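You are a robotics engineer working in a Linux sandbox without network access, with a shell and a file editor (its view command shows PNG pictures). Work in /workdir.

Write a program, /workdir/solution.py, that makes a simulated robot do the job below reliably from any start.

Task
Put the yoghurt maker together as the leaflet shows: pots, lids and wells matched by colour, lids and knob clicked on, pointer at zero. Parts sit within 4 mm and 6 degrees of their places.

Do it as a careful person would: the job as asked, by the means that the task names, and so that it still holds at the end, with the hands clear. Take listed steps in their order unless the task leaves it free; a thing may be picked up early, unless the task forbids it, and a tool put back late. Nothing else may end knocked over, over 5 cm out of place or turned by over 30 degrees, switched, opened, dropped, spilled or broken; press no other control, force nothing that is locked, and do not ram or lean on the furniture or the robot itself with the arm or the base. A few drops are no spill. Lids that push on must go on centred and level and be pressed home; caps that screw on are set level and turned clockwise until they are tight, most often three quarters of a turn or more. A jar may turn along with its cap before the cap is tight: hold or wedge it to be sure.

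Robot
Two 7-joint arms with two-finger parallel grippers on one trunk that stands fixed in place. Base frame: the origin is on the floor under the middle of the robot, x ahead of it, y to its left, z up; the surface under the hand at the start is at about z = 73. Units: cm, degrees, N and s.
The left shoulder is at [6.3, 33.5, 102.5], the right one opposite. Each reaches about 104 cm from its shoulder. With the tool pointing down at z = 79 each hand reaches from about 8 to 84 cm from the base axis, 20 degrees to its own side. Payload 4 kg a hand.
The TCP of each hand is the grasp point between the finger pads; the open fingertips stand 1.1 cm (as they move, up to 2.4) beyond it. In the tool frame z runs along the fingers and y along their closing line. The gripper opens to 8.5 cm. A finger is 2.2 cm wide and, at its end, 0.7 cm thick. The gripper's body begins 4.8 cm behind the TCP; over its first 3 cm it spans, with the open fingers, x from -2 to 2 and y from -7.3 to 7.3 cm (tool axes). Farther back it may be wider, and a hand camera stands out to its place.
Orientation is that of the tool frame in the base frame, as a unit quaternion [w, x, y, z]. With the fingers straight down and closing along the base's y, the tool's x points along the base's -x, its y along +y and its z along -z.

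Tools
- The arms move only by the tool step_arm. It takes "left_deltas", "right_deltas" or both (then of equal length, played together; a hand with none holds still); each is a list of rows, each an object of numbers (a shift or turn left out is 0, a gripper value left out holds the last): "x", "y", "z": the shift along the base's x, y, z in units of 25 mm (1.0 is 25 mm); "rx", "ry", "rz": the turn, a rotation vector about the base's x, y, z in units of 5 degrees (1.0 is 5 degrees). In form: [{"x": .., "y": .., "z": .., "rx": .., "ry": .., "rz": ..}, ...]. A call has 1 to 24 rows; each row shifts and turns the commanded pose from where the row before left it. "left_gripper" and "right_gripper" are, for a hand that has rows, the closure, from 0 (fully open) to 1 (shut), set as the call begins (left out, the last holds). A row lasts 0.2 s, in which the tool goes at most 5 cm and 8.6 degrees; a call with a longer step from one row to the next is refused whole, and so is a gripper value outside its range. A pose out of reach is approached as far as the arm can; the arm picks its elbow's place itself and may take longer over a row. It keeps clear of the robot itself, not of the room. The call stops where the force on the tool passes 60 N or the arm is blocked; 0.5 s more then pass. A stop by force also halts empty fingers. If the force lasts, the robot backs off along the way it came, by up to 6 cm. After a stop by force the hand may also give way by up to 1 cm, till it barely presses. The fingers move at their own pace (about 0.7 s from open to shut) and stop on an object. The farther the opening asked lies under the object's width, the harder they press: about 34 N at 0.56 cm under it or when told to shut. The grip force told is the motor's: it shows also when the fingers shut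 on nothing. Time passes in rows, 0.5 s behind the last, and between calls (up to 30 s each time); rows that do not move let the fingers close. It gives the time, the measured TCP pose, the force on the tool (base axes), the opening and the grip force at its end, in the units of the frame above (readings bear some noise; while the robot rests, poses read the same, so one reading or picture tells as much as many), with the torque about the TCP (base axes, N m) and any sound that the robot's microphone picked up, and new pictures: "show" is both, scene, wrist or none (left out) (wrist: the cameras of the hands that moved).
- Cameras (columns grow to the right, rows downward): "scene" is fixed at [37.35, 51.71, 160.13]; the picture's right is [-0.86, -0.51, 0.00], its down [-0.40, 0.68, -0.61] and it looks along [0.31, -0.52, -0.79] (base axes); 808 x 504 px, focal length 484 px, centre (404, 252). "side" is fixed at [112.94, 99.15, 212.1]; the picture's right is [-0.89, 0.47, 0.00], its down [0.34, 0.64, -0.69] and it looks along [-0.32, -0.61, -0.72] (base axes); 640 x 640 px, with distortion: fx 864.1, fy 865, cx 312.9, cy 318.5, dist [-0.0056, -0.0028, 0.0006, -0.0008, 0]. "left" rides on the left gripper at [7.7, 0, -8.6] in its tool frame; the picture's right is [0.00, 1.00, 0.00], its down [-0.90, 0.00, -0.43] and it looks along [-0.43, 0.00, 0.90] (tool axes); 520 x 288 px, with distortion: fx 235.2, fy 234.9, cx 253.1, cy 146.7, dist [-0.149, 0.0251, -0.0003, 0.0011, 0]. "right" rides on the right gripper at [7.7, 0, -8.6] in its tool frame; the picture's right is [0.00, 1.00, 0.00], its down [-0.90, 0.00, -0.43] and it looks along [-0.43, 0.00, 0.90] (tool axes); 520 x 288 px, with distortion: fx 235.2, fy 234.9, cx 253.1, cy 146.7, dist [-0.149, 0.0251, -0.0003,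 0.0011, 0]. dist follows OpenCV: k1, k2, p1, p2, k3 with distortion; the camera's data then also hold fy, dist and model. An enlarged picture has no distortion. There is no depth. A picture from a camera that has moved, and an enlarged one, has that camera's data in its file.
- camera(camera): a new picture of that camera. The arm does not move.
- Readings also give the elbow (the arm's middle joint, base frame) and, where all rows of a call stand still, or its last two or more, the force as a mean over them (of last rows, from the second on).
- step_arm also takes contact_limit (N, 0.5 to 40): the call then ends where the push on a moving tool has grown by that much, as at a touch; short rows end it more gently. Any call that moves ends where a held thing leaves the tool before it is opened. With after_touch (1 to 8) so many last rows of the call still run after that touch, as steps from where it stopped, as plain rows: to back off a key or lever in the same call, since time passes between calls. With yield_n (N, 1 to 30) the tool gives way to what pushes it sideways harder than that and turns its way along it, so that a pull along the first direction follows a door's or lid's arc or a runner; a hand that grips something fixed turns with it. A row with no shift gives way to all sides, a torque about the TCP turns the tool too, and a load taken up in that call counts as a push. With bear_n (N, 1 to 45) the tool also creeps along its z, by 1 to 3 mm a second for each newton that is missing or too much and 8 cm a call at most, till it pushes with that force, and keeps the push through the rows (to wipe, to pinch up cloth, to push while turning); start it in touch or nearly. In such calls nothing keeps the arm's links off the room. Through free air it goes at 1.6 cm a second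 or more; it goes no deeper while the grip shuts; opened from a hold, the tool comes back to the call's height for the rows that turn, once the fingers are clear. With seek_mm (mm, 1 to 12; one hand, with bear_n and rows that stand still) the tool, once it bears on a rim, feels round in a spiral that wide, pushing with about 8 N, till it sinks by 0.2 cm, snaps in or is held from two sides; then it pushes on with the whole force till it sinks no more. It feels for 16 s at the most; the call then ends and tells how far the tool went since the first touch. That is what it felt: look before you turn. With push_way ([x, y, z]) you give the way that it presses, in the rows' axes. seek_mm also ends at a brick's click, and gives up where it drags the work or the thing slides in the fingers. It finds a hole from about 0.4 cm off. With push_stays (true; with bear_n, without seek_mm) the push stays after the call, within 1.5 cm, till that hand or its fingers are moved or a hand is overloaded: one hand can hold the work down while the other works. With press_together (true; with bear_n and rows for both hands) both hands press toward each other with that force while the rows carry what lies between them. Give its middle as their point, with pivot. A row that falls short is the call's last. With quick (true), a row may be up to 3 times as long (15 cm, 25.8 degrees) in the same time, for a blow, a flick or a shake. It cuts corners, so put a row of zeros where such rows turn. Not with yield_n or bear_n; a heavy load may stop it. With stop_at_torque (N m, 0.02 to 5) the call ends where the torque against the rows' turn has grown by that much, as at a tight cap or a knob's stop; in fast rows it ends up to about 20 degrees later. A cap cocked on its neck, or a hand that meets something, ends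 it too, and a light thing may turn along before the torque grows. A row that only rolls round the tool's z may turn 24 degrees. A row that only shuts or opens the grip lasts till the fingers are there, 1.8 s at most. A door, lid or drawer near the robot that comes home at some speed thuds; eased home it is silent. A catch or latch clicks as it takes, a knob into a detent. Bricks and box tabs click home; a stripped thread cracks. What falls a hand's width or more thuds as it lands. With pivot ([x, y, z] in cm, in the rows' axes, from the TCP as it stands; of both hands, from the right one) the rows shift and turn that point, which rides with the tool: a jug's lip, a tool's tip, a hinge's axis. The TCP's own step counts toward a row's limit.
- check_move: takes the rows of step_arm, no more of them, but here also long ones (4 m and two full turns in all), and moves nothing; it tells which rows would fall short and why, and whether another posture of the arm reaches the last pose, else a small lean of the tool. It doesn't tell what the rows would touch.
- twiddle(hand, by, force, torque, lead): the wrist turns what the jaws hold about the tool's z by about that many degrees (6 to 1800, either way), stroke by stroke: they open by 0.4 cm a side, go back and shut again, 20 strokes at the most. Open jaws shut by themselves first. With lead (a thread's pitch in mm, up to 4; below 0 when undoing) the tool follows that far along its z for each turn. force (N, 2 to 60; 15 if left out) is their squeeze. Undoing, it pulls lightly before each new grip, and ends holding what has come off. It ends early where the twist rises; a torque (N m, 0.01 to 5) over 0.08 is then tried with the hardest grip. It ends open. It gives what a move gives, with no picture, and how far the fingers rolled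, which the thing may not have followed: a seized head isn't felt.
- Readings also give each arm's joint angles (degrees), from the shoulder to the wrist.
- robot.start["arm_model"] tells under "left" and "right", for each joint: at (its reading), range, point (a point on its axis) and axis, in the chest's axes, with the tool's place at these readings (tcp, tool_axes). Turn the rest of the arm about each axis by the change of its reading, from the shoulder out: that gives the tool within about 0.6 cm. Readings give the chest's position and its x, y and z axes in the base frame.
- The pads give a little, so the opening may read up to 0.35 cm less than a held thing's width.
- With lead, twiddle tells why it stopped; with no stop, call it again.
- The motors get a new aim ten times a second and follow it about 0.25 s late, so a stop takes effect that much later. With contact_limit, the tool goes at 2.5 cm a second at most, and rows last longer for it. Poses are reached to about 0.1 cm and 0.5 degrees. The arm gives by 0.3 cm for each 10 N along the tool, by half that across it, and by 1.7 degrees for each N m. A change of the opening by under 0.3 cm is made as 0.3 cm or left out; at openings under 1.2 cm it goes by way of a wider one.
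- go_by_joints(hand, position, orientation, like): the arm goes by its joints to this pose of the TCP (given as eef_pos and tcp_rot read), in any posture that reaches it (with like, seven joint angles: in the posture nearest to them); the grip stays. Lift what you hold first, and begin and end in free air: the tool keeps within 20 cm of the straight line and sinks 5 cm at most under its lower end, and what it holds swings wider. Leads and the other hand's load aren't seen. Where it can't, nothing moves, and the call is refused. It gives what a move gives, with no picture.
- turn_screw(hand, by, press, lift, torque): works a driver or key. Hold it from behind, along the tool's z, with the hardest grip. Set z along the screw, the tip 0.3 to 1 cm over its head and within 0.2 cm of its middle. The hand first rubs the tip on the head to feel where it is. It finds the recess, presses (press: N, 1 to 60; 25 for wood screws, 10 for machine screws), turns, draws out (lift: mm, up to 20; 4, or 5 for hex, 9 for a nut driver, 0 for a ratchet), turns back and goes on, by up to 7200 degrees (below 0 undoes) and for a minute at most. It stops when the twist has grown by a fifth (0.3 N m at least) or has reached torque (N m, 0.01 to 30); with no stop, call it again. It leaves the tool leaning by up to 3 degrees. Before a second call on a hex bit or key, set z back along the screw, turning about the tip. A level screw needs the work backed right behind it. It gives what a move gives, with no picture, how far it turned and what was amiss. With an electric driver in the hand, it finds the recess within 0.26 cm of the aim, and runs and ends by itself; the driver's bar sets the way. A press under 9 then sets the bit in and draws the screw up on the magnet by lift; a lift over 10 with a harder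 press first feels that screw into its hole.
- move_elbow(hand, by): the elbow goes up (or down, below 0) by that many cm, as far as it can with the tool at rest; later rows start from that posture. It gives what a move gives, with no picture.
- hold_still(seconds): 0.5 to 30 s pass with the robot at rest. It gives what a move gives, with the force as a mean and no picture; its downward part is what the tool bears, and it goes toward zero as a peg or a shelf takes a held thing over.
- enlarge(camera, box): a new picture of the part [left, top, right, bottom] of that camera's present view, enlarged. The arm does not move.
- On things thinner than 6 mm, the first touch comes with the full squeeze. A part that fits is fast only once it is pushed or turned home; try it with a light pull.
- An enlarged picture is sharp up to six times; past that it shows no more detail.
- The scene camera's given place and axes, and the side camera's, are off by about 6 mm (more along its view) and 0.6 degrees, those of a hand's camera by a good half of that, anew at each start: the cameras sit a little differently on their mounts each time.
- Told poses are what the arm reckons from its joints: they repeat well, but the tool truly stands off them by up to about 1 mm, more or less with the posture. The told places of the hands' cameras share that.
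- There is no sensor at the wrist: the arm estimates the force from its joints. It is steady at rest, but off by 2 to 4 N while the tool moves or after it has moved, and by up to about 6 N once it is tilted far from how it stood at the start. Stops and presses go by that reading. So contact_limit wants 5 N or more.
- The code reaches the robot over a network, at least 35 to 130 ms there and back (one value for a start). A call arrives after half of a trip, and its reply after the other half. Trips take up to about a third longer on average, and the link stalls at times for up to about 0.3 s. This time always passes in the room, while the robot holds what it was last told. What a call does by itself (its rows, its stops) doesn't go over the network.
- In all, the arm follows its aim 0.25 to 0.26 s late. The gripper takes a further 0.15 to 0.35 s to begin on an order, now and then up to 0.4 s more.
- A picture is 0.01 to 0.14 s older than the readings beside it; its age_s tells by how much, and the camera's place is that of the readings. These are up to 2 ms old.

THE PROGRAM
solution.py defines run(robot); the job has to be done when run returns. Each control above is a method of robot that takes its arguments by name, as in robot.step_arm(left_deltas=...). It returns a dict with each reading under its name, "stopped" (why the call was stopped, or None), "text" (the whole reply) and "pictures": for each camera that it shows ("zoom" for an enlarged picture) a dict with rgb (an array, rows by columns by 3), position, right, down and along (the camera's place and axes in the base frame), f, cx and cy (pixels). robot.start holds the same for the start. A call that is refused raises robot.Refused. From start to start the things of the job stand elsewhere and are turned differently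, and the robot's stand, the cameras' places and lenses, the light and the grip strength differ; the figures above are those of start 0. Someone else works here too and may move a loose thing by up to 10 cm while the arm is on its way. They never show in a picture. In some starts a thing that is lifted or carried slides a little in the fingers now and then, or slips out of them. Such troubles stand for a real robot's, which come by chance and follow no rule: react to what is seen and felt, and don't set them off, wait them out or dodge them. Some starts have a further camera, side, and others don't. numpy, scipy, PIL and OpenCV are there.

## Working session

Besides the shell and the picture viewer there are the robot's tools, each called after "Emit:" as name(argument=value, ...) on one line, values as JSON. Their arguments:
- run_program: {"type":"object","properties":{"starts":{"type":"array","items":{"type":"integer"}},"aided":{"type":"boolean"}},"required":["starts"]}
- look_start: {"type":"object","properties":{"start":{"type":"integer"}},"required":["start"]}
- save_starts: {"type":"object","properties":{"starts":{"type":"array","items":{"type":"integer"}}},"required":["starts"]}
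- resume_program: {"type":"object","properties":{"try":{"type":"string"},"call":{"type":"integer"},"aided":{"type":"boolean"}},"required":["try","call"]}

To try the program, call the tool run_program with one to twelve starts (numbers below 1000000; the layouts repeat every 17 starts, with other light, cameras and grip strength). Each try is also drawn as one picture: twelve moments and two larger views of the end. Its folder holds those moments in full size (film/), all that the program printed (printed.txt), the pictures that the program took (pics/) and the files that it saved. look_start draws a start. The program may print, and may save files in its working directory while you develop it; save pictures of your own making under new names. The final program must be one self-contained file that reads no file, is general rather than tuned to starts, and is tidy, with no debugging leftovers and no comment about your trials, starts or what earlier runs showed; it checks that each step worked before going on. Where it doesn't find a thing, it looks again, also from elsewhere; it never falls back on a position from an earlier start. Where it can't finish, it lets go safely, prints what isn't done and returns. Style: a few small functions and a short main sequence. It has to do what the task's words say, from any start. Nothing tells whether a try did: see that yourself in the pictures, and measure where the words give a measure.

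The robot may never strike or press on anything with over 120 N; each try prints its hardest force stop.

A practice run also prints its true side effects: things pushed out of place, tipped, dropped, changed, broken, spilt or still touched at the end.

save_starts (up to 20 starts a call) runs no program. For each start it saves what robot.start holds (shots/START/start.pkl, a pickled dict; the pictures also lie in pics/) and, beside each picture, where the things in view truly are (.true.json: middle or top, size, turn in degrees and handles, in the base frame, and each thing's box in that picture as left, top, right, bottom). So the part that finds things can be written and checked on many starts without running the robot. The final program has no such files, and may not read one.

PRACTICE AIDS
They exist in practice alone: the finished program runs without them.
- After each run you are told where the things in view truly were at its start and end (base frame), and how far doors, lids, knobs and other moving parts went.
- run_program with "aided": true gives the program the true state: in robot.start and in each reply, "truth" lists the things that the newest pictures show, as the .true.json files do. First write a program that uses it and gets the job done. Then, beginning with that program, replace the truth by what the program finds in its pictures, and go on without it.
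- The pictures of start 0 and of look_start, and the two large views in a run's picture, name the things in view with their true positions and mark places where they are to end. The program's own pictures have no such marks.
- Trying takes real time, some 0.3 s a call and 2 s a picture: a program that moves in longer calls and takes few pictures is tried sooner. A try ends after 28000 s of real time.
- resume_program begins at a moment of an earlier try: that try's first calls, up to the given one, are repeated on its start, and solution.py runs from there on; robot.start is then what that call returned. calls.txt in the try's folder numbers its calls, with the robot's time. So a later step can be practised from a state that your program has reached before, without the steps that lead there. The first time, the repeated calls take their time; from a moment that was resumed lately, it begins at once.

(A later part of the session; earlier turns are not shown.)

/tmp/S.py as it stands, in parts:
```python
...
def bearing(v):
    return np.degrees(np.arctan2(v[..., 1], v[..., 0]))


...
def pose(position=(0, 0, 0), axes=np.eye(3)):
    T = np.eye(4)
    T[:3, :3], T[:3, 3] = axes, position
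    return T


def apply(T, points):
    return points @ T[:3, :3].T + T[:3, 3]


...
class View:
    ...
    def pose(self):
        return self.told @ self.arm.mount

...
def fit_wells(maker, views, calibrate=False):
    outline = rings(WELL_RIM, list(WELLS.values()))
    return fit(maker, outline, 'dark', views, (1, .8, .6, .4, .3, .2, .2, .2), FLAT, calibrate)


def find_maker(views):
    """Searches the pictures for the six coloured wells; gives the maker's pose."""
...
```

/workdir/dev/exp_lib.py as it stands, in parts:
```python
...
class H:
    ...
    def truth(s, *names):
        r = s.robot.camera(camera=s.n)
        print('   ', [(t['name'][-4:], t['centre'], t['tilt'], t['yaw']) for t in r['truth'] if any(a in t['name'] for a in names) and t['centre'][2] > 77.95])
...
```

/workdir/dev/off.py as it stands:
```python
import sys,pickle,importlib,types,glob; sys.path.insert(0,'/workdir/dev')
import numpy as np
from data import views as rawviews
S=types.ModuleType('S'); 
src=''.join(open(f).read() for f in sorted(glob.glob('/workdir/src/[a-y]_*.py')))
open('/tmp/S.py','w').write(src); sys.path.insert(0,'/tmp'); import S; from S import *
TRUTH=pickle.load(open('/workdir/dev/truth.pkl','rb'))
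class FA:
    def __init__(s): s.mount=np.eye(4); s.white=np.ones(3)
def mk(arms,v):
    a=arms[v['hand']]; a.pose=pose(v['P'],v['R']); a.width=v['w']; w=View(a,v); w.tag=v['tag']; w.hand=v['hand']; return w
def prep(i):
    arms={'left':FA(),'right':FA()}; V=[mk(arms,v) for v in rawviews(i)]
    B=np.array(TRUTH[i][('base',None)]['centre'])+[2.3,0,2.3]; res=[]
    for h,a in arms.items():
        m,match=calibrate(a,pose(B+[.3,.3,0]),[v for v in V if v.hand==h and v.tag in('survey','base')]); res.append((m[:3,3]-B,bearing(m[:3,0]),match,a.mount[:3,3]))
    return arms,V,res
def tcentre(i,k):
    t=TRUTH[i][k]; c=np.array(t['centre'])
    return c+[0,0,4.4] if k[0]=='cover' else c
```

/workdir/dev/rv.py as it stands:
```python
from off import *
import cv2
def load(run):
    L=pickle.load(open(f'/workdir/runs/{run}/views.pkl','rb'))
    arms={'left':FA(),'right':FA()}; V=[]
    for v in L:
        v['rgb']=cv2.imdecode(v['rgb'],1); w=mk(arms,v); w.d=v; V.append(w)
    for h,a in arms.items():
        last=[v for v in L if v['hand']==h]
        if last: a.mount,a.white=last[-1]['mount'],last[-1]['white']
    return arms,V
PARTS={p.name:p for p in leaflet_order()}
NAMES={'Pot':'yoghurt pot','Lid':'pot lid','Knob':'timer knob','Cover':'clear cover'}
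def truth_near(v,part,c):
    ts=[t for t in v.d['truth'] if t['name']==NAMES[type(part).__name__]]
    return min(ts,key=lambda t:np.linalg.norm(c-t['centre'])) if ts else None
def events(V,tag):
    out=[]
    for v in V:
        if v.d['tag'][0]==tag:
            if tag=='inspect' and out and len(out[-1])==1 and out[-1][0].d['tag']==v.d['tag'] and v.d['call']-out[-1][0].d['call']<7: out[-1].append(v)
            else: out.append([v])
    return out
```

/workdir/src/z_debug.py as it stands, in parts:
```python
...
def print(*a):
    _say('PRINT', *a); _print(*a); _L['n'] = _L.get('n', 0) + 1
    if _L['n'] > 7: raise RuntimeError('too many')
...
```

View /tmp/m.png

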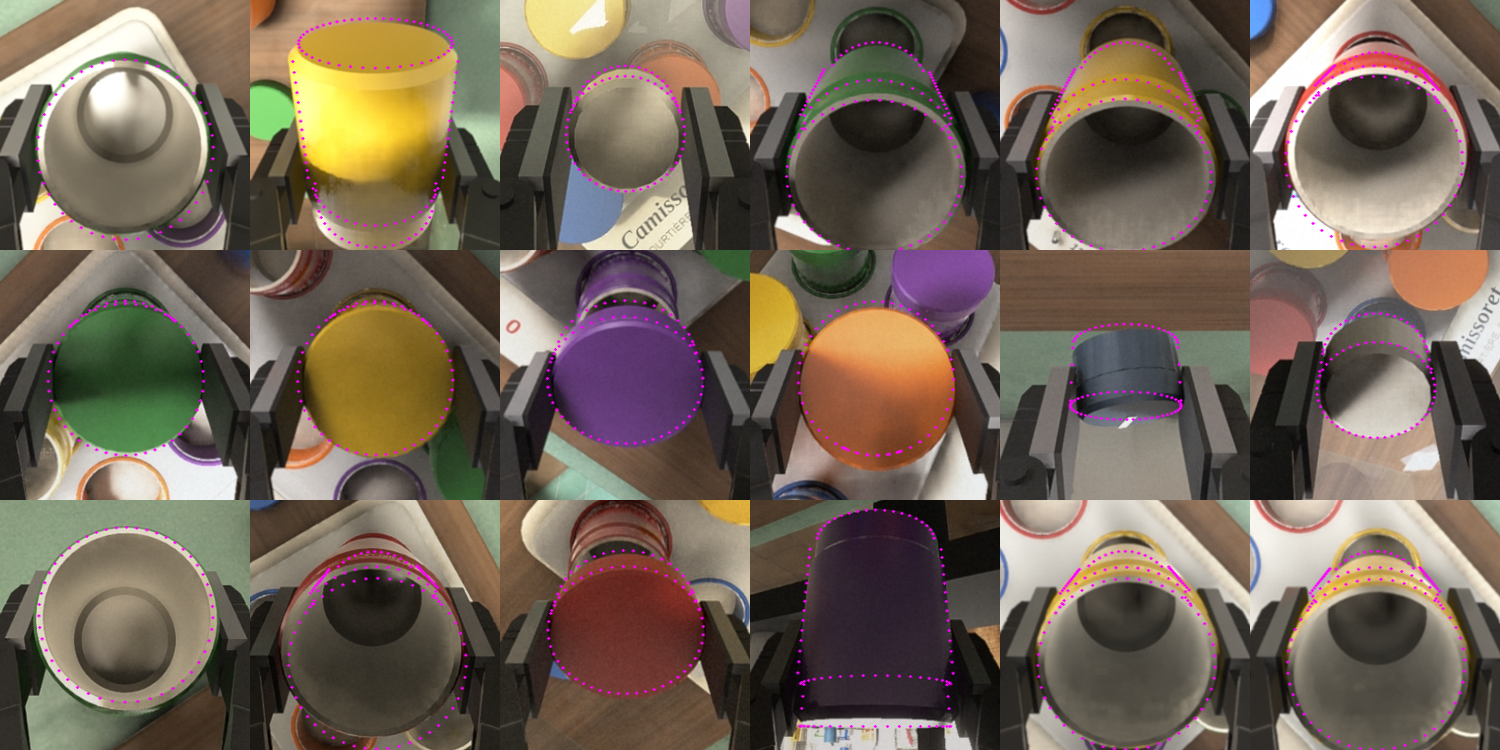

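```bash
cd /workdir; sed -n '72,100p' runs/015_start25/log.txt | grep -v survey | cut -c1-160; awk '($1>=280 && $1<=286)||($1>=310 && $1<=346)||($1>=395&&$1<=410)' runs/015_start25/moves.txt | cut -c1-150; python - <<'E'
import pickle,numpy as np
s=pickle.load(open('/workdir/shots/0/start.pkl','rb'))
m=s['arm_model']['right']
for k in m: print(k,np.round(m[k],2).tolist())
E
```

```text
[283   484]       right {} [64.37, -41.36, 91.16] w 8.47 F [3.0, 3.0, 2.0] [] the arm was blocked (upper arm on someth
[284   485]       right {} [64.31, -41.29, 91.22] w 8.47 F [0.0, 1.0, -1.0] [] the arm was blocked (upper arm on someth
[285   486]       right {} [64.34, -41.2, 91.37] w 8.47 F [-1.0, 1.0, -1.0] [] the arm was blocked (upper arm on someth
[285   486] inspect purple pot RAISED Setback('the right arm fell short') best 0.00
[285   486] PRINT purple pot: the right arm fell short; looking again
[318   541] inspect purple pot at [78.3, -37.2, 75.5] err [-0.24, -0.06, -0.24] tilt 90.7/90 seat  best 0.62 cpu 0.3
[318   541] plan purple pot right ASIDE lean [51.0, -3.0] yaw -3 cpu 0.5
[326   557] pick purple pot at [78.3, -37.2, 75.5] err [-0.2, -0.1, -0.14] tilt 90.7/91 w 5.24 best 0.65 cpu 0.1
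[329   562] check_grip purple pot prior at [46.4, -17.6, 90.0] err [-0.08, 0.04, 0.16] tilt 0.4/177 | new at [46.4, -17.6, 90.0] err [-0.08, 0.04, 0.16] tilt 0.
[332   569] set_aside purple pot RAISED Setback('the right arm fell short') best 0.00
[332   569] PRINT purple pot: the right arm fell short; looking again
[335   572] set_aside purple pot RAISED Setback('the right arm fell short') best 0.00
[339   575] set_aside purple pot RAISED Setback('the right arm fell short') best 0.00
[342   578] set_aside purple pot RAISED Setback('the right arm fell short') best 0.00
[344   584]       right {'contact_limit': 8} [45.31, -17.43, 79.85] w 5.24 F [4.0, 4.0, -6.0] [] the force on the tool changed by as much
[379   641] inspect purple pot at [45.6, -17.5, 77.9] err [-0.18, 0.02, 0.04] tilt 179.2/180 seat  best 0.57 cpu 0.7
[379   641] plan purple pot left ASIDE lean [29.0, 7.0] yaw -164 cpu 0.7
[387   657] pick purple pot at [45.6, -17.5, 77.9] err [-0.18, -0.01, 0.04] tilt 179.2/180 w 5.24 best 0.62 cpu 0.1
[390   665] check_grip purple pot prior at [44.3, -25.5, 89.1] err [0.0, 0.08, 0.19] tilt 90.0/90 | new at [44.3, -25.5, 89.1] err [0.0, 0.08, 0.19] tilt 90.0/9
[392   672]       left {'contact_limit': 8} [44.33, -23.91, 77.42] w 5.24 F [-1.0, -0.0, 2.0] [] the force on the tool changed by as much
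[394   675] set_aside purple pot [-10.1, -22.99, -3.21] clicked False best 0.00 cpu 0.4
[400   683] inspect purple pot at [44.5, -25.6, 77.1] err [-0.15, 0.03, -0.09] tilt 89.4/90 seat  best 0.67 cpu 0.4
[400   683] plan purple pot right ASIDE lean [0.0, 39.0] yaw -90 cpu 1.8
[402   692]       right {} [44.93, -35.04, 97.62] w 8.51 F [1.0, -2.0, 0.0] [] the arm was blocked (upper arm on someth
[403   694]       right {} [44.98, -33.61, 97.0] w 8.51 F [0.0, -2.0, 0.0] [] the arm was blocked (upper arm on someth
[404   695]       right {} [44.91, -33.08, 96.32] w 8.51 F [1.0, -3.0, 2.0] [] the arm was blocked (upper arm on someth
[404   695] pick purple pot RAISED Setback('the right arm fell short') best 0.00
280 479 ('inspect', 'red lid') left [54.1, 10.02, 96.81] J [49.4, 25.0, 10.1, 100.1, 37.1, 45.0, -45.4] n 8
282 481 ('inspect', 'purple pot') left [44.96, 41.9, 102.97] J [-1.8, 13.6, 14.7, 94.2, -3.9, 72.6, 17.2] n 9
283 484 ('inspect', 'purple pot') right [64.37, -41.36, 91.16] J [-51.2, 39.8, -41.2, 110.7, -67.3, 6.6, 89.3] n 8
284 485 ('inspect', 'purple pot') right [64.31, -41.29, 91.22] J [-51.3, 39.6, -42.0, 111.1, -67.4, 5.2, 89.9] n 3
285 486 ('inspect', 'purple pot') right [64.34, -41.2, 91.37] J [-51.4, 39.5, -42.5, 111.2, -67.4, 4.6, 90.2] n 3
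286 486 ('survey', None) right [64.37, -41.33, 91.37] J [-51.3, 39.4, -42.3, 111.2, -67.3, 4.8, 90.1] n 1
311 511 ('survey', None) left [48.37, 17.23, 104.06] J [29.2, 20.3, 13.4, 82.9, -5.0, 77.5, -23.9] n 6
313 531 ('inspect', 'purple pot') left [44.99, 41.98, 102.95] J [2.4, 13.8, 19.8, 94.3, -4.8, 72.6, 17.9] n 7
314 533 ('inspect', 'purple pot') right [67.02, -30.97, 89.05] J [55.0, 50.9, 56.1, 113.2, -1.5, -4.8, -27.2] n 8
315 move_elbow right [24.7, 38.9, 8.3, 112.1, -73.7, -32.9, 59.5]
317 541 ('inspect', 'purple pot') right [75.22, -41.1, 90.64] J [-28.9, 63.0, -51.0, 45.1, -149.9, -74.0, 175.0] n 8
319 544 ('pick', 'purple pot') right [76.7, -37.13, 88.95] J [15.0, 44.3, 28.3, 102.5, -138.5, 21.4, 126.9] n 7
320 546 ('pick', 'purple pot') right [76.71, -37.1, 88.96] J [15.0, 44.3, 28.4, 102.5, -138.6, 21.4, 126.9] n 1
321 549 ('pick', 'purple pot') right [76.69, -37.14, 82.19] J [16.9, 53.5, 31.7, 103.0, -147.2, 29.3, 131.0] n 15
323 553 ('pick', 'purple pot') right [76.67, -37.09, 75.57] J [18.3, 63.0, 34.1, 101.9, -153.2, 36.4, 131.4] n 15
324 555 ('pick', 'purple pot') right [76.68, -37.08, 75.59] J [18.3, 63.0, 34.0, 101.9, -153.1, 36.4, 131.3] n 1
326 557 ('pick', 'purple pot') right [76.66, -37.18, 89.31] J [13.8, 43.5, 27.0, 101.9, -135.0, 20.2, 124.4] n 7
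327 561 ('set_aside', 'purple pot') right [46.51, -17.59, 91.56] J [-21.7, 63.9, -65.6, 71.7, -160.5, -92.7, 113.1] n 16
328 move_elbow right [-17.0, 56.6, -48.8, 71.9, -172.5, -90.3, 123.8]
330 568 ('set_aside', 'purple pot') right [46.04, -17.43, 91.36] J [4.7, 65.8, -78.4, 82.5, -114.6, -117.3, 175.0] n 24
331 568 ('set_aside', 'purple pot') right [46.05, -17.32, 91.38] J [4.8, 65.8, -78.5, 82.7, -114.5, -117.2, 175.3] n 4
332 569 ('set_aside', 'purple pot') right [45.94, -17.38, 91.39] J [5.1, 65.7, -78.2, 82.9, -114.4, -117.4, 175.3] n 4
333 570 ('set_aside', 'purple pot') right [45.86, -17.41, 91.32] J [5.0, 65.8, -78.2, 83.2, -114.4, -117.3, 175.1] n 4
334 571 ('set_aside', 'purple pot') right [45.75, -17.49, 91.27] J [4.9, 65.7, -78.4, 83.8, -114.4, -117.1, 175.2] n 4
335 572 ('set_aside', 'purple pot') right [45.72, -17.39, 91.17] J [5.4, 65.8, -78.0, 83.8, -114.2, -117.3, 175.3] n 4
336 573 ('set_aside', 'purple pot') right [45.58, -17.44, 91.82] J [5.2, 65.2, -78.3, 83.8, -114.7, -117.7, 175.4] n 2
337 574 ('set_aside', 'purple pot') right [45.58, -17.44, 91.81] J [5.2, 65.2, -78.3, 83.8, -114.7, -117.7, 175.4] n 9
338 574 ('set_aside', 'purple pot') right [45.45, -17.39, 91.76] J [5.3, 65.0, -78.5, 84.9, -114.3, -117.3, 175.3] n 9
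339 575 ('set_aside', 'purple pot') right [45.37, -17.45, 91.65] J [5.2, 65.0, -78.5, 85.3, -114.2, -117.1, 175.4] n 9
340 576 ('set_aside', 'purple pot') right [45.36, -17.47, 91.67] J [5.2, 64.9, -78.6, 85.7, -114.1, -117.0, 175.7] n 3
341 577 ('set_aside', 'purple pot') right [45.31, -17.52, 91.56] J [5.1, 64.9, -78.6, 85.9, -114.2, -116.9, 175.4] n 3
342 578 ('set_aside', 'purple pot') right [45.29, -17.43, 91.56] J [5.2, 64.9, -78.6, 85.8, -114.2, -116.9, 175.4] n 3
343 583 start right [45.3, -17.43, 79.87] J [7.6, 71.2, -65.9, 90.1, -110.5, -102.9, 172.1] n 24
344 584 start right [45.31, -17.43, 79.85] J [7.7, 71.1, -65.8, 90.0, -110.6, -102.8, 172.4] n 15
345 585 start right [45.27, -17.45, 79.87] J [7.6, 71.1, -65.8, 90.0, -110.6, -102.8, 172.3] n 1
346 587 start right [45.32, -17.45, 89.12] J [5.7, 65.2, -74.5, 87.1, -114.5, -112.7, 175.5] n 5
395 677 ('inspect', 'purple pot') left [44.57, -15.41, 89.72] J [41.8, 38.3, 8.9, 96.1, -65.3, 41.6, 70.8] n 8
396 679 ('inspect', 'purple pot') left [44.58, -15.42, 89.71] J [41.8, 38.3, 8.9, 96.0, -65.2, 41.6, 70.8] n 1
398 681 ('inspect', 'purple pot') left [37.75, -26.59, 91.7] J [92.2, 61.1, 57.8, 51.5, -25.9, 74.4, 2.7] n 8
399 move_elbow left [82.1, 54.6, 25.1, 51.0, 4.0, 71.3, -12.0]
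401 689 ('pick', 'purple pot') left [44.94, 41.99, 102.91] J [22.5, 16.3, 47.0, 95.2, -12.5, 73.7, 26.8] n 17
402 692 ('pick', 'purple pot') right [44.93, -35.04, 97.62] J [-60.1, 33.7, -70.3, 100.8, -161.5, -65.0, 127.1] n 18
403 694 ('pick', 'purple pot') right [44.98, -33.61, 97.0] J [-59.8, 33.7, -70.0, 102.5, -162.9, -62.0, 119.8] n 11
404 695 ('pick', 'purple pot') right [44.91, -33.08, 96.32] J [-60.2, 35.8, -71.1, 103.2, -162.3, -61.0, 115.6] n 10
405 696 ('survey', None) right [44.91, -33.07, 96.37] J [-60.2, 35.8, -71.1, 103.2, -162.3, -61.1, 115.6] n 1
406 698 ('survey', None) right [49.74, -36.54, 103.95] J [-46.8, 37.4, -76.4, 83.8, -143.8, -86.8, 137.1] n 8
407 move_elbow right [-22.3, 20.5, -25.2, 84.6, -171.2, -76.8, 162.0]
409 702 ('survey', None) right [64.77, -36.36, 103.98] J [-35.6, 30.5, -50.9, 83.9, -147.6, -53.3, 145.7] n 5
410 move_elbow right [-24.6, 25.3, -30.8, 84.5, -162.8, -49.2, 156.7]
at [27.3, 24.99, 66.02, 84.75, -22.78, 84.91, -141.27]
range [[-175.0, 175.0], [-126.0, 126.0], [-175.0, 175.0], [2.0, 145.0], [-175.0, 175.0], [-117.0, 117.0], [-175.0, 175.0]]
point [[6.0, -33.0, -12.84], [6.25, -33.48, 0.0], [14.44, -29.97, 19.07], [22.68, -25.42, 37.89], [39.24, -37.92, 35.81], [47.49, -44.5, 34.88], [47.51, -44.5, 18.13]]
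axis [[0.0, 0.0, 1.0], [-0.46, 0.89, 0.0], [-0.38, -0.19, -0.91], [0.55, 0.74, -0.39], [-0.78, 0.62, 0.09], [0.62, 0.78, -0.0], [-0.0, 0.0, 1.0]]Traceback (most recent call last):
  File "<stdin>", line 4, in <module>
    return _wrapfunc(a, 'round', decimals=decimals, out=out)
    return _wrapit(obj, method, *args, **kwds)
    result = getattr(arr, method)(*args, **kwds)
numpy._core._exceptions._UFuncOutputCastingError: Cannot cast ufunc 'multiply' output from dtype('float64') to dtype('bool') with casting rule 'same_kind'
```

```bash
cd /workdir/dev; cat > fk.py <<'E'
import pickle,re,glob,sys,numpy as np
from scipy.spatial.transform import Rotation as Ro
S0=pickle.load(open('/workdir/shots/0/start.pkl','rb')); TR=pickle.load(open('/workdir/dev/truth.pkl','rb'))
def fk(hand,q):
    m=S0['arm_model'][hand]; P=np.array([*m['point'],m['tcp']],float); A=np.array(m['axis'],float)
    for i in range(7):
        R=Ro.from_rotvec(A[i]*(q[i]-m['at'][i]),degrees=True); P[i+1:]=R.apply(P[i+1:]-P[i])+P[i]
        if i<6: A[i+1:]=R.apply(A[i+1:])
    return P+S0['chest position']
def moves(d):
    for l in open(d+'/moves.txt'):
        m=re.match(r"(\d+) (\d+) (.*) (left|right) (\[.*\]) J (\[.*\]) n",l)
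        if m: yield int(m[1]),m[3],m[4],np.array(eval(m[5])),np.array(eval(m[6]))
def digest(d,show=True):
    wall=TR[int(d.split('start')[1])%17][('base',None)]['centre'][1]-64; rows=[]
    for c,tag,h,p,q in moves(d):
        P=fk(h,q); s,e,w=P[1],P[3],P[5]; n=np.cross([0,0,1],w-s); lat=(e-s)@n/np.linalg.norm(n)
        rows.append((c,tag,h,e[1]-wall,w[1]-wall,lat,*q))
    f=lambda k,sg:(lambda r:f"{r[k]:.0f}@{r[0]}")(max(rows,key=lambda r:sg*r[k] if sg else abs(r[k])))
    print(d.split('/')[-1],'elbow-wall',f(3,-1),'wrist-wall',f(4,-1),'lat',f(5,0),'J2min',f(7,-1),'J5',f(10,0),'J6',f(11,-1),f(11,1),'J7',f(12,0))
    return rows
if __name__=='__main__':
    for d in sorted(glob.glob(f'/workdir/runs/{sys.argv[1]}*')): digest(d)
E
python fk.py 015; python - <<'E'
import sys; sys.path.insert(0,'/workdir/dev')
from fk import *
for s in (17,21):
  rows=digest(f'/workdir/runs/015_start{s}')
  prev={}
  for r in rows:
    if abs(r[5])>17 and abs(r[5]-prev.get(r[2],0))>5 or r[11]<28 and abs(r[5]-prev.get(r[2],0))>2: print('  ',r[:3],np.round(r[3:]).astype(int).tolist(),'from',round(prev.get(r[2],0)))
    prev[r[2]]=r[5]
E
```

```text
015_start17 elbow-wall 10@169 wrist-wall 7@423 lat -19@169 J2min 14@95 J5 -143@178 J6 2@169 100@780 J7 157@174
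015_start21 elbow-wall 7@428 wrist-wall 7@428 lat 19@479 J2min 12@560 J5 -135@492 J6 -2@78 92@627 J7 161@492
015_start25 elbow-wall 4@361 wrist-wall 7@64 lat -22@341 J2min 8@69 J5 -164@510 J6 -118@336 88@81 J7 176@340
015_start27 elbow-wall 8@120 wrist-wall 7@120 lat -14@44 J2min 13@25 J5 64@19 J6 22@17 84@230 J7 143@2
015_start30 elbow-wall 17@2 wrist-wall 17@292 lat -15@19 J2min 13@25 J5 58@19 J6 20@232 83@192 J7 148@2
015_start17 elbow-wall 10@169 wrist-wall 7@423 lat -19@169 J2min 14@95 J5 -143@178 J6 2@169 100@780 J7 157@174
   (39, "('learn_maker', None)", 'left') [89, 76, -2, 39, 42, 8, 85, -13, 23, 96] from 2
   (169, "('inspect', 'yellow pot')", 'right') [10, 16, -19, -79, 47, -58, 119, 27, 2, 2] from -2
   (241, "('inspect', 'green lid')", 'right') [22, 20, -9, -58, 31, -33, 116, -33, 27, 53] from 3
   (275, "('inspect', 'yellow lid')", 'right') [57, 61, 7, 56, 28, 31, 119, 39, 27, -57] from 4
   (573, "('inspect', 'blue pot')", 'right') [65, 60, 16, 68, 39, 57, 116, -1, 16, -20] from 2
   (598, "('inspect', 'purple lid')", 'right') [19, 12, -10, -74, 32, -36, 115, -29, 27, 49] from 3
   (712, "('inspect', 'knob')", 'left') [81, 68, -13, 99, 38, 48, 109, 4, 26, -22] from -2
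   (776, "('inspect', 'knob')", 'right') [61, 67, 11, 77, 29, 46, 116, 18, 27, -35] from 0
015_start21 elbow-wall 7@428 wrist-wall 7@428 lat 19@479 J2min 12@560 J5 -135@492 J6 -2@78 92@627 J7 161@492
   (17, "('learn_maker', None)", 'right') [37, 53, -3, 27, 38, -10, 89, 13, 27, -95] from -1
   (74, "('pick', 'green pot')", 'right') [23, 40, -11, -4, 45, -34, 97, 18, 7, 15] from 3
   (479, "('seat', 'orange lid')", 'left') [107, 86, 19, -26, 52, -54, 110, -18, 2, 76] from 1
```

```bash
cd /workdir/dev; python - <<'E'
import sys; sys.path.insert(0,'/workdir/dev')
from fk import *
rows=digest('/workdir/runs/015_start25')
for r in rows:
    if r[0] in (283,284,402,403,404,361,64): print('  ',r[:3],np.round(r[3:],1).tolist())
for s in (17,21,27):
  d=f'/workdir/runs/015_start{s}'; rows=digest(d); M=list(moves(d)); last=0
  for i,r in enumerate(rows):
    if r[3]<14 and r[0]-last>8: print('  ',r[:3],np.round(r[3:]).astype(int).tolist(),np.round(M[i][3])); last=r[0]
E
sed -n 1,12p ../runs/015_start27/moves.txt | cut -c1-140
```

```text
015_start25 elbow-wall 4@361 wrist-wall 7@64 lat -22@341 J2min 8@69 J5 -164@510 J6 -118@336 88@81 J7 176@340
   (64, "('set_aside', 'green pot')", 'right') [16.9, 6.7, -1.6, -39.2, 18.1, -7.6, 118.3, -15.0, 38.4, 73.3]
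   (283, "('inspect', 'purple pot')", 'right') [4.3, 9.3, -12.9, -51.2, 39.8, -41.2, 110.7, -67.3, 6.6, 89.3]
   (284, "('inspect', 'purple pot')", 'right') [4.4, 9.7, -13.1, -51.3, 39.6, -42.0, 111.1, -67.4, 5.2, 89.9]
   (361, "('survey', None)", 'right') [3.9, 16.9, -18.5, -61.2, 35.6, -82.1, 92.0, -144.5, -83.7, 156.7]
   (402, "('pick', 'purple pot')", 'right') [5.2, 15.5, -16.8, -60.1, 33.7, -70.3, 100.8, -161.5, -65.0, 127.1]
   (403, "('pick', 'purple pot')", 'right') [5.3, 16.0, -16.8, -59.8, 33.7, -70.0, 102.5, -162.9, -62.0, 119.8]
   (404, "('pick', 'purple pot')", 'right') [4.1, 15.6, -17.7, -60.2, 35.8, -71.1, 103.2, -162.3, -61.0, 115.6]
015_start17 elbow-wall 10@169 wrist-wall 7@423 lat -19@169 J2min 14@95 J5 -143@178 J6 2@169 100@780 J7 157@174
   (169, "('inspect', 'yellow pot')", 'right') [10, 16, -19, -79, 47, -58, 119, 27, 2, 2] [ 55. -51.  89.]
015_start21 elbow-wall 7@428 wrist-wall 7@428 lat 19@479 J2min 12@560 J5 -135@492 J6 -2@78 92@627 J7 161@492
   (96, "('inspect', 'yellow pot')", 'right') [7, 7, -10, -54, 32, -38, 109, -22, 30, 41] [ 55. -40.  91.]
   (121, "('inspect', 'red pot')", 'right') [13, 15, -7, -22, 48, -24, 68, -10, 55, 20] [ 71. -31.  92.]
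   (287, "('inspect', 'yellow lid')", 'right') [8, 18, -13, -43, 37, -45, 113, -15, 40, 41] [ 46. -23.  89.]
   (428, "('inspect', 'purple lid')", 'right') [7, 7, -11, -59, 31, -40, 115, -15, 33, 35] [ 48. -41.  89.]
   (589, "('inspect', 'knob')", 'right') [13, 14, -7, -36, 29, -27, 108, -16, 46, 33] [ 48. -32.  90.]
015_start27 elbow-wall 8@120 wrist-wall 7@120 lat -14@44 J2min 13@25 J5 64@19 J6 22@17 84@230 J7 143@2
   (120, "('inspect', 'red pot')", 'right') [8, 7, -5, -21, 53, -18, 67, -29, 52, 38] [ 75. -29.  90.]
   (269, "('inspect', 'orange pot')", 'right') [11, 14, -6, -22, 36, -21, 95, -29, 38, 41] [ 63. -26.  91.]
1 5 ('learn_maker', None) left [45.01, 41.84, 103.03] J [-8.0, 13.7, 6.4, 93.7, -1.6, 72.8, 14.7] n 24
2 6 ('learn_maker', None) right [50.45, -20.18, 100.97] J [-14.3, 30.7, -49.4, 83.4, 23.4, 76.7, 143.4] n 1
3 12 ('learn_maker', None) right [46.1, -39.97, 103.97] J [-16.5, 14.6, -8.5, 90.9, 2.2, 74.6, 7.7] n 24
5 13 ('learn_maker', None) right [60.97, -39.92, 104.08] J [-16.2, 18.1, -9.1, 91.4, -0.8, 45.9, 8.5] n 5
7 15 ('learn_maker', None) right [61.04, -20.09, 103.9] J [12.2, 20.0, -6.8, 89.0, 13.6, 48.1, -25.3] n 6
9 17 ('learn_maker', None) right [60.91, 0.02, 104.02] J [34.3, 32.5, -6.9, 68.8, 22.3, 60.7, -47.2] n 6
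11 19 ('learn_maker', None) right [46.01, -0.01, 104.04] J [36.1, 24.5, -11.4, 77.6, 12.4, 71.7, -49.4] n 5
13 21 ('learn_maker', None) right [46.03, -20.11, 103.98] J [11.4, 16.4, -8.3, 88.5, 2.4, 75.2, -20.2] n 6
15 24 ('learn_maker', None) right [55.14, 9.49, 96.31] J [58.4, 35.0, 7.5, 86.3, 39.5, 39.5, -90.1] n 9
17 27 ('learn_maker', None) right [63.96, 6.77, 88.94] J [30.0, 42.8, -7.4, 83.2, 12.6, 22.5, -94.6] n 9
19 32 ('learn_maker', None) right [63.88, 6.8, 88.93] J [10.3, 51.2, -45.6, 82.6, 64.3, 36.4, 39.7] n 23
20 move_elbow right [23.3, 44.2, -19.5, 83.2, 32.3, 24.7, 60.4]
```

```bash
cd /workdir/dev; cat > t2.py <<'E'
from rv import *; from viz import *
for run in ['015_start17','015_start21','015_start25','015_start27']:
    arms,V=load(run); M=V[-1].d['maker']; G=[]
    for v in V:
        if v.d['tag'][0]=='survey':
            if G and len(G[-1])<12: G[-1].append(v)
            else: G.append([v])
    for g in G[:6]:
        n=sum(t['centre'][2]>80 and 'pot' in t['name'] for t in max(g,key=lambda v:len(v.d['truth'])).d['truth'])
        m,T=fit_wells(M,g)
        try: F=find_maker(g); mf=fit_wells(F,g)[0]; f=np.round(F[:3,3]-M[:3,3],2)[:2],round(float(bearing(F[:3,0])),1),round(mf,2)
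        except Setback: f=None
        print(run,g[0].d['call'],'in',n,'local',round(m,2),np.round(T[:3,3]-M[:3,3],2)[:2],round(float(bearing(T[:3,0])),1),'global',f,'off3',round(fit_wells(pose((2,2,0))@M,g)[0],2))
import pickle
print([np.round(pickle.load(open(f'/workdir/shots/{i}/start.pkl','rb'))[h+'_joint angles'][4:6]).tolist() for i in range(17) for h in('left','right')])
E
OMP_NUM_THREADS=1 python t2.py
```

```text
015_start17 58 in 0 local 0.08 [ 0.03 -0.07] -0.0 global (array([ 0.03, -0.07]), -0.0, 0.08) off3 0.01
015_start17 96 in 0 local 0.09 [ 0.02 -0.06] 0.1 global (array([ 0.02, -0.06]), 0.1, 0.09) off3 0.01
015_start17 358 in 6 local 0.08 [ 0.05 -0.03] 0.1 global (array([ 0.05, -0.02]), 0.1, 0.08) off3 0.02
015_start17 395 in 6 local 0.07 [ 0.08 -0.06] 0.0 global (array([ 0.08, -0.06]), 0.0, 0.07) off3 0.01
015_start17 432 in 6 local 0.07 [ 0.05 -0.05] 0.1 global (array([ 0.05, -0.05]), 0.1, 0.07) off3 0.01
015_start17 544 in 8 local 0.06 [ 0.06 -0.05] 0.1 global (array([ 0.06, -0.05]), 0.1, 0.06) off3 0.01
015_start21 130 in 2 local 0.08 [ 0.03 -0.01] 0.0 global (array([ 0.03, -0.01]), 0.0, 0.08) off3 0.01
015_start21 167 in 2 local 0.08 [0.03 0.02] 0.0 global (array([0.03, 0.02]), 0.0, 0.08) off3 0.01
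015_start21 562 in 12 local 0.04 [0.01 0.05] 0.3 global (array([0.01, 0.05]), 0.3, 0.04) off3 0.01
015_start25 288 in 6 local 0.06 [0.11 0.04] -0.0 global (array([0.11, 0.04]), -0.0, 0.06) off3 0.01
015_start25 350 in 6 local 0.07 [0.09 0.06] -0.1 global (array([0.09, 0.06]), -0.1, 0.07) off3 0.07
015_start25 408 in 6 local 0.08 [0.09 0.04] -0.0 global (array([0.09, 0.04]), -0.0, 0.08) off3 0.04
015_start25 442 in 6 local 0.08 [0.09 0.05] 0.0 global (array([0.09, 0.05]), 0.0, 0.08) off3 0.07
015_start25 476 in 6 local 0.07 [0.09 0.05] -0.1 global (array([0.09, 0.05]), -0.1, 0.07) off3 0.01
015_start25 514 in 6 local 0.08 [0.09 0.06] -0.1 global (array([0.09, 0.06]), -0.1, 0.08) off3 0.01
015_start27 292 in 8 local 0.06 [0.12 0.06] 0.1 global (array([0.12, 0.06]), 0.1, 0.06) off3 0.01
015_start27 323 in 8 local 0.07 [0.09 0.05] 0.0 global (array([0.09, 0.05]), 0.0, 0.07) off3 0.01
015_start27 363 in 8 local 0.07 [0.09 0.06] 0.0 global (array([0.09, 0.06]), 0.0, 0.07) off3 0.01
015_start27 404 in 8 local 0.07 [0.11 0.1 ] 0.1 global (array([0.11, 0.1 ]), 0.1, 0.07) off3 0.01
015_start27 445 in 8 local 0.07 [0.1  0.07] 0.0 global (array([0.1 , 0.08]), 0.0, 0.07) off3 0.01
015_start27 486 in 8 local 0.06 [0.1  0.06] 0.0 global (array([0.1 , 0.06]), 0.1, 0.06) off3 0.01
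[[9.0, 76.0], [-23.0, 85.0], [10.0, 81.0], [21.0, 86.0], [3.0, 75.0], [-16.0, 75.0], [8.0, 82.0], [34.0, 91.0], [16.0, 81.0], [35.0, 89.0], [7.0, 85.0], [31.0, 89.0], [14.0, 81.0], [37.0, 84.0], [17.0, 78.0], [31.0, 82.0], [15.0, 78.0], [36.0, 81.0], [2.0, 76.0], [-14.0, 74.0], [17.0, 76.0], [30.0, 78.0], [5.0, 77.0], [35.0, 89.0], [1.0, 72.0], [35.0, 90.0], [14.0, 82.0], [20.0, 87.0], [8.0, 87.0], [19.0, 85.0], [7.0, 85.0], [25.0, 85.0], [24.0, 81.0], [33.0, 93.0]]
```

```bash
cd /workdir; ls; ls dev src; wc -l src/*; cat dev/build.sh
```

```text
dev
pics
runs
shots
solution.py
src
start0
dev:
build.sh
collect.py
data.py
exp_lib.py
fk.py
geo.py
lg.py
mont.py
mv.py
off.py
per.py
pix.pkl
pix.py
plantest.py
rv.py
src_v1
survtest.py
t1.py
t2.py
truth.pkl
viz.py

src:
a_head.py
b_see.py
c_parts.py
d_arm.py
e_plan.py
f_steps.py
z_debug.py
  120 src/a_head.py
  172 src/b_see.py
  233 src/c_parts.py
  124 src/d_arm.py
  134 src/e_plan.py
  221 src/f_steps.py
   96 src/z_debug.py
 1100 total
#!/bin/sh
# build.sh [final]
cd /workdir
if [ "$1" = final ]; then cat src/[a-y]_*.py > solution.py; else cat src/[a-z]_*.py > solution.py; fi
python -c "import ast;ast.parse(open('solution.py').read())" && wc -l solution.py
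```

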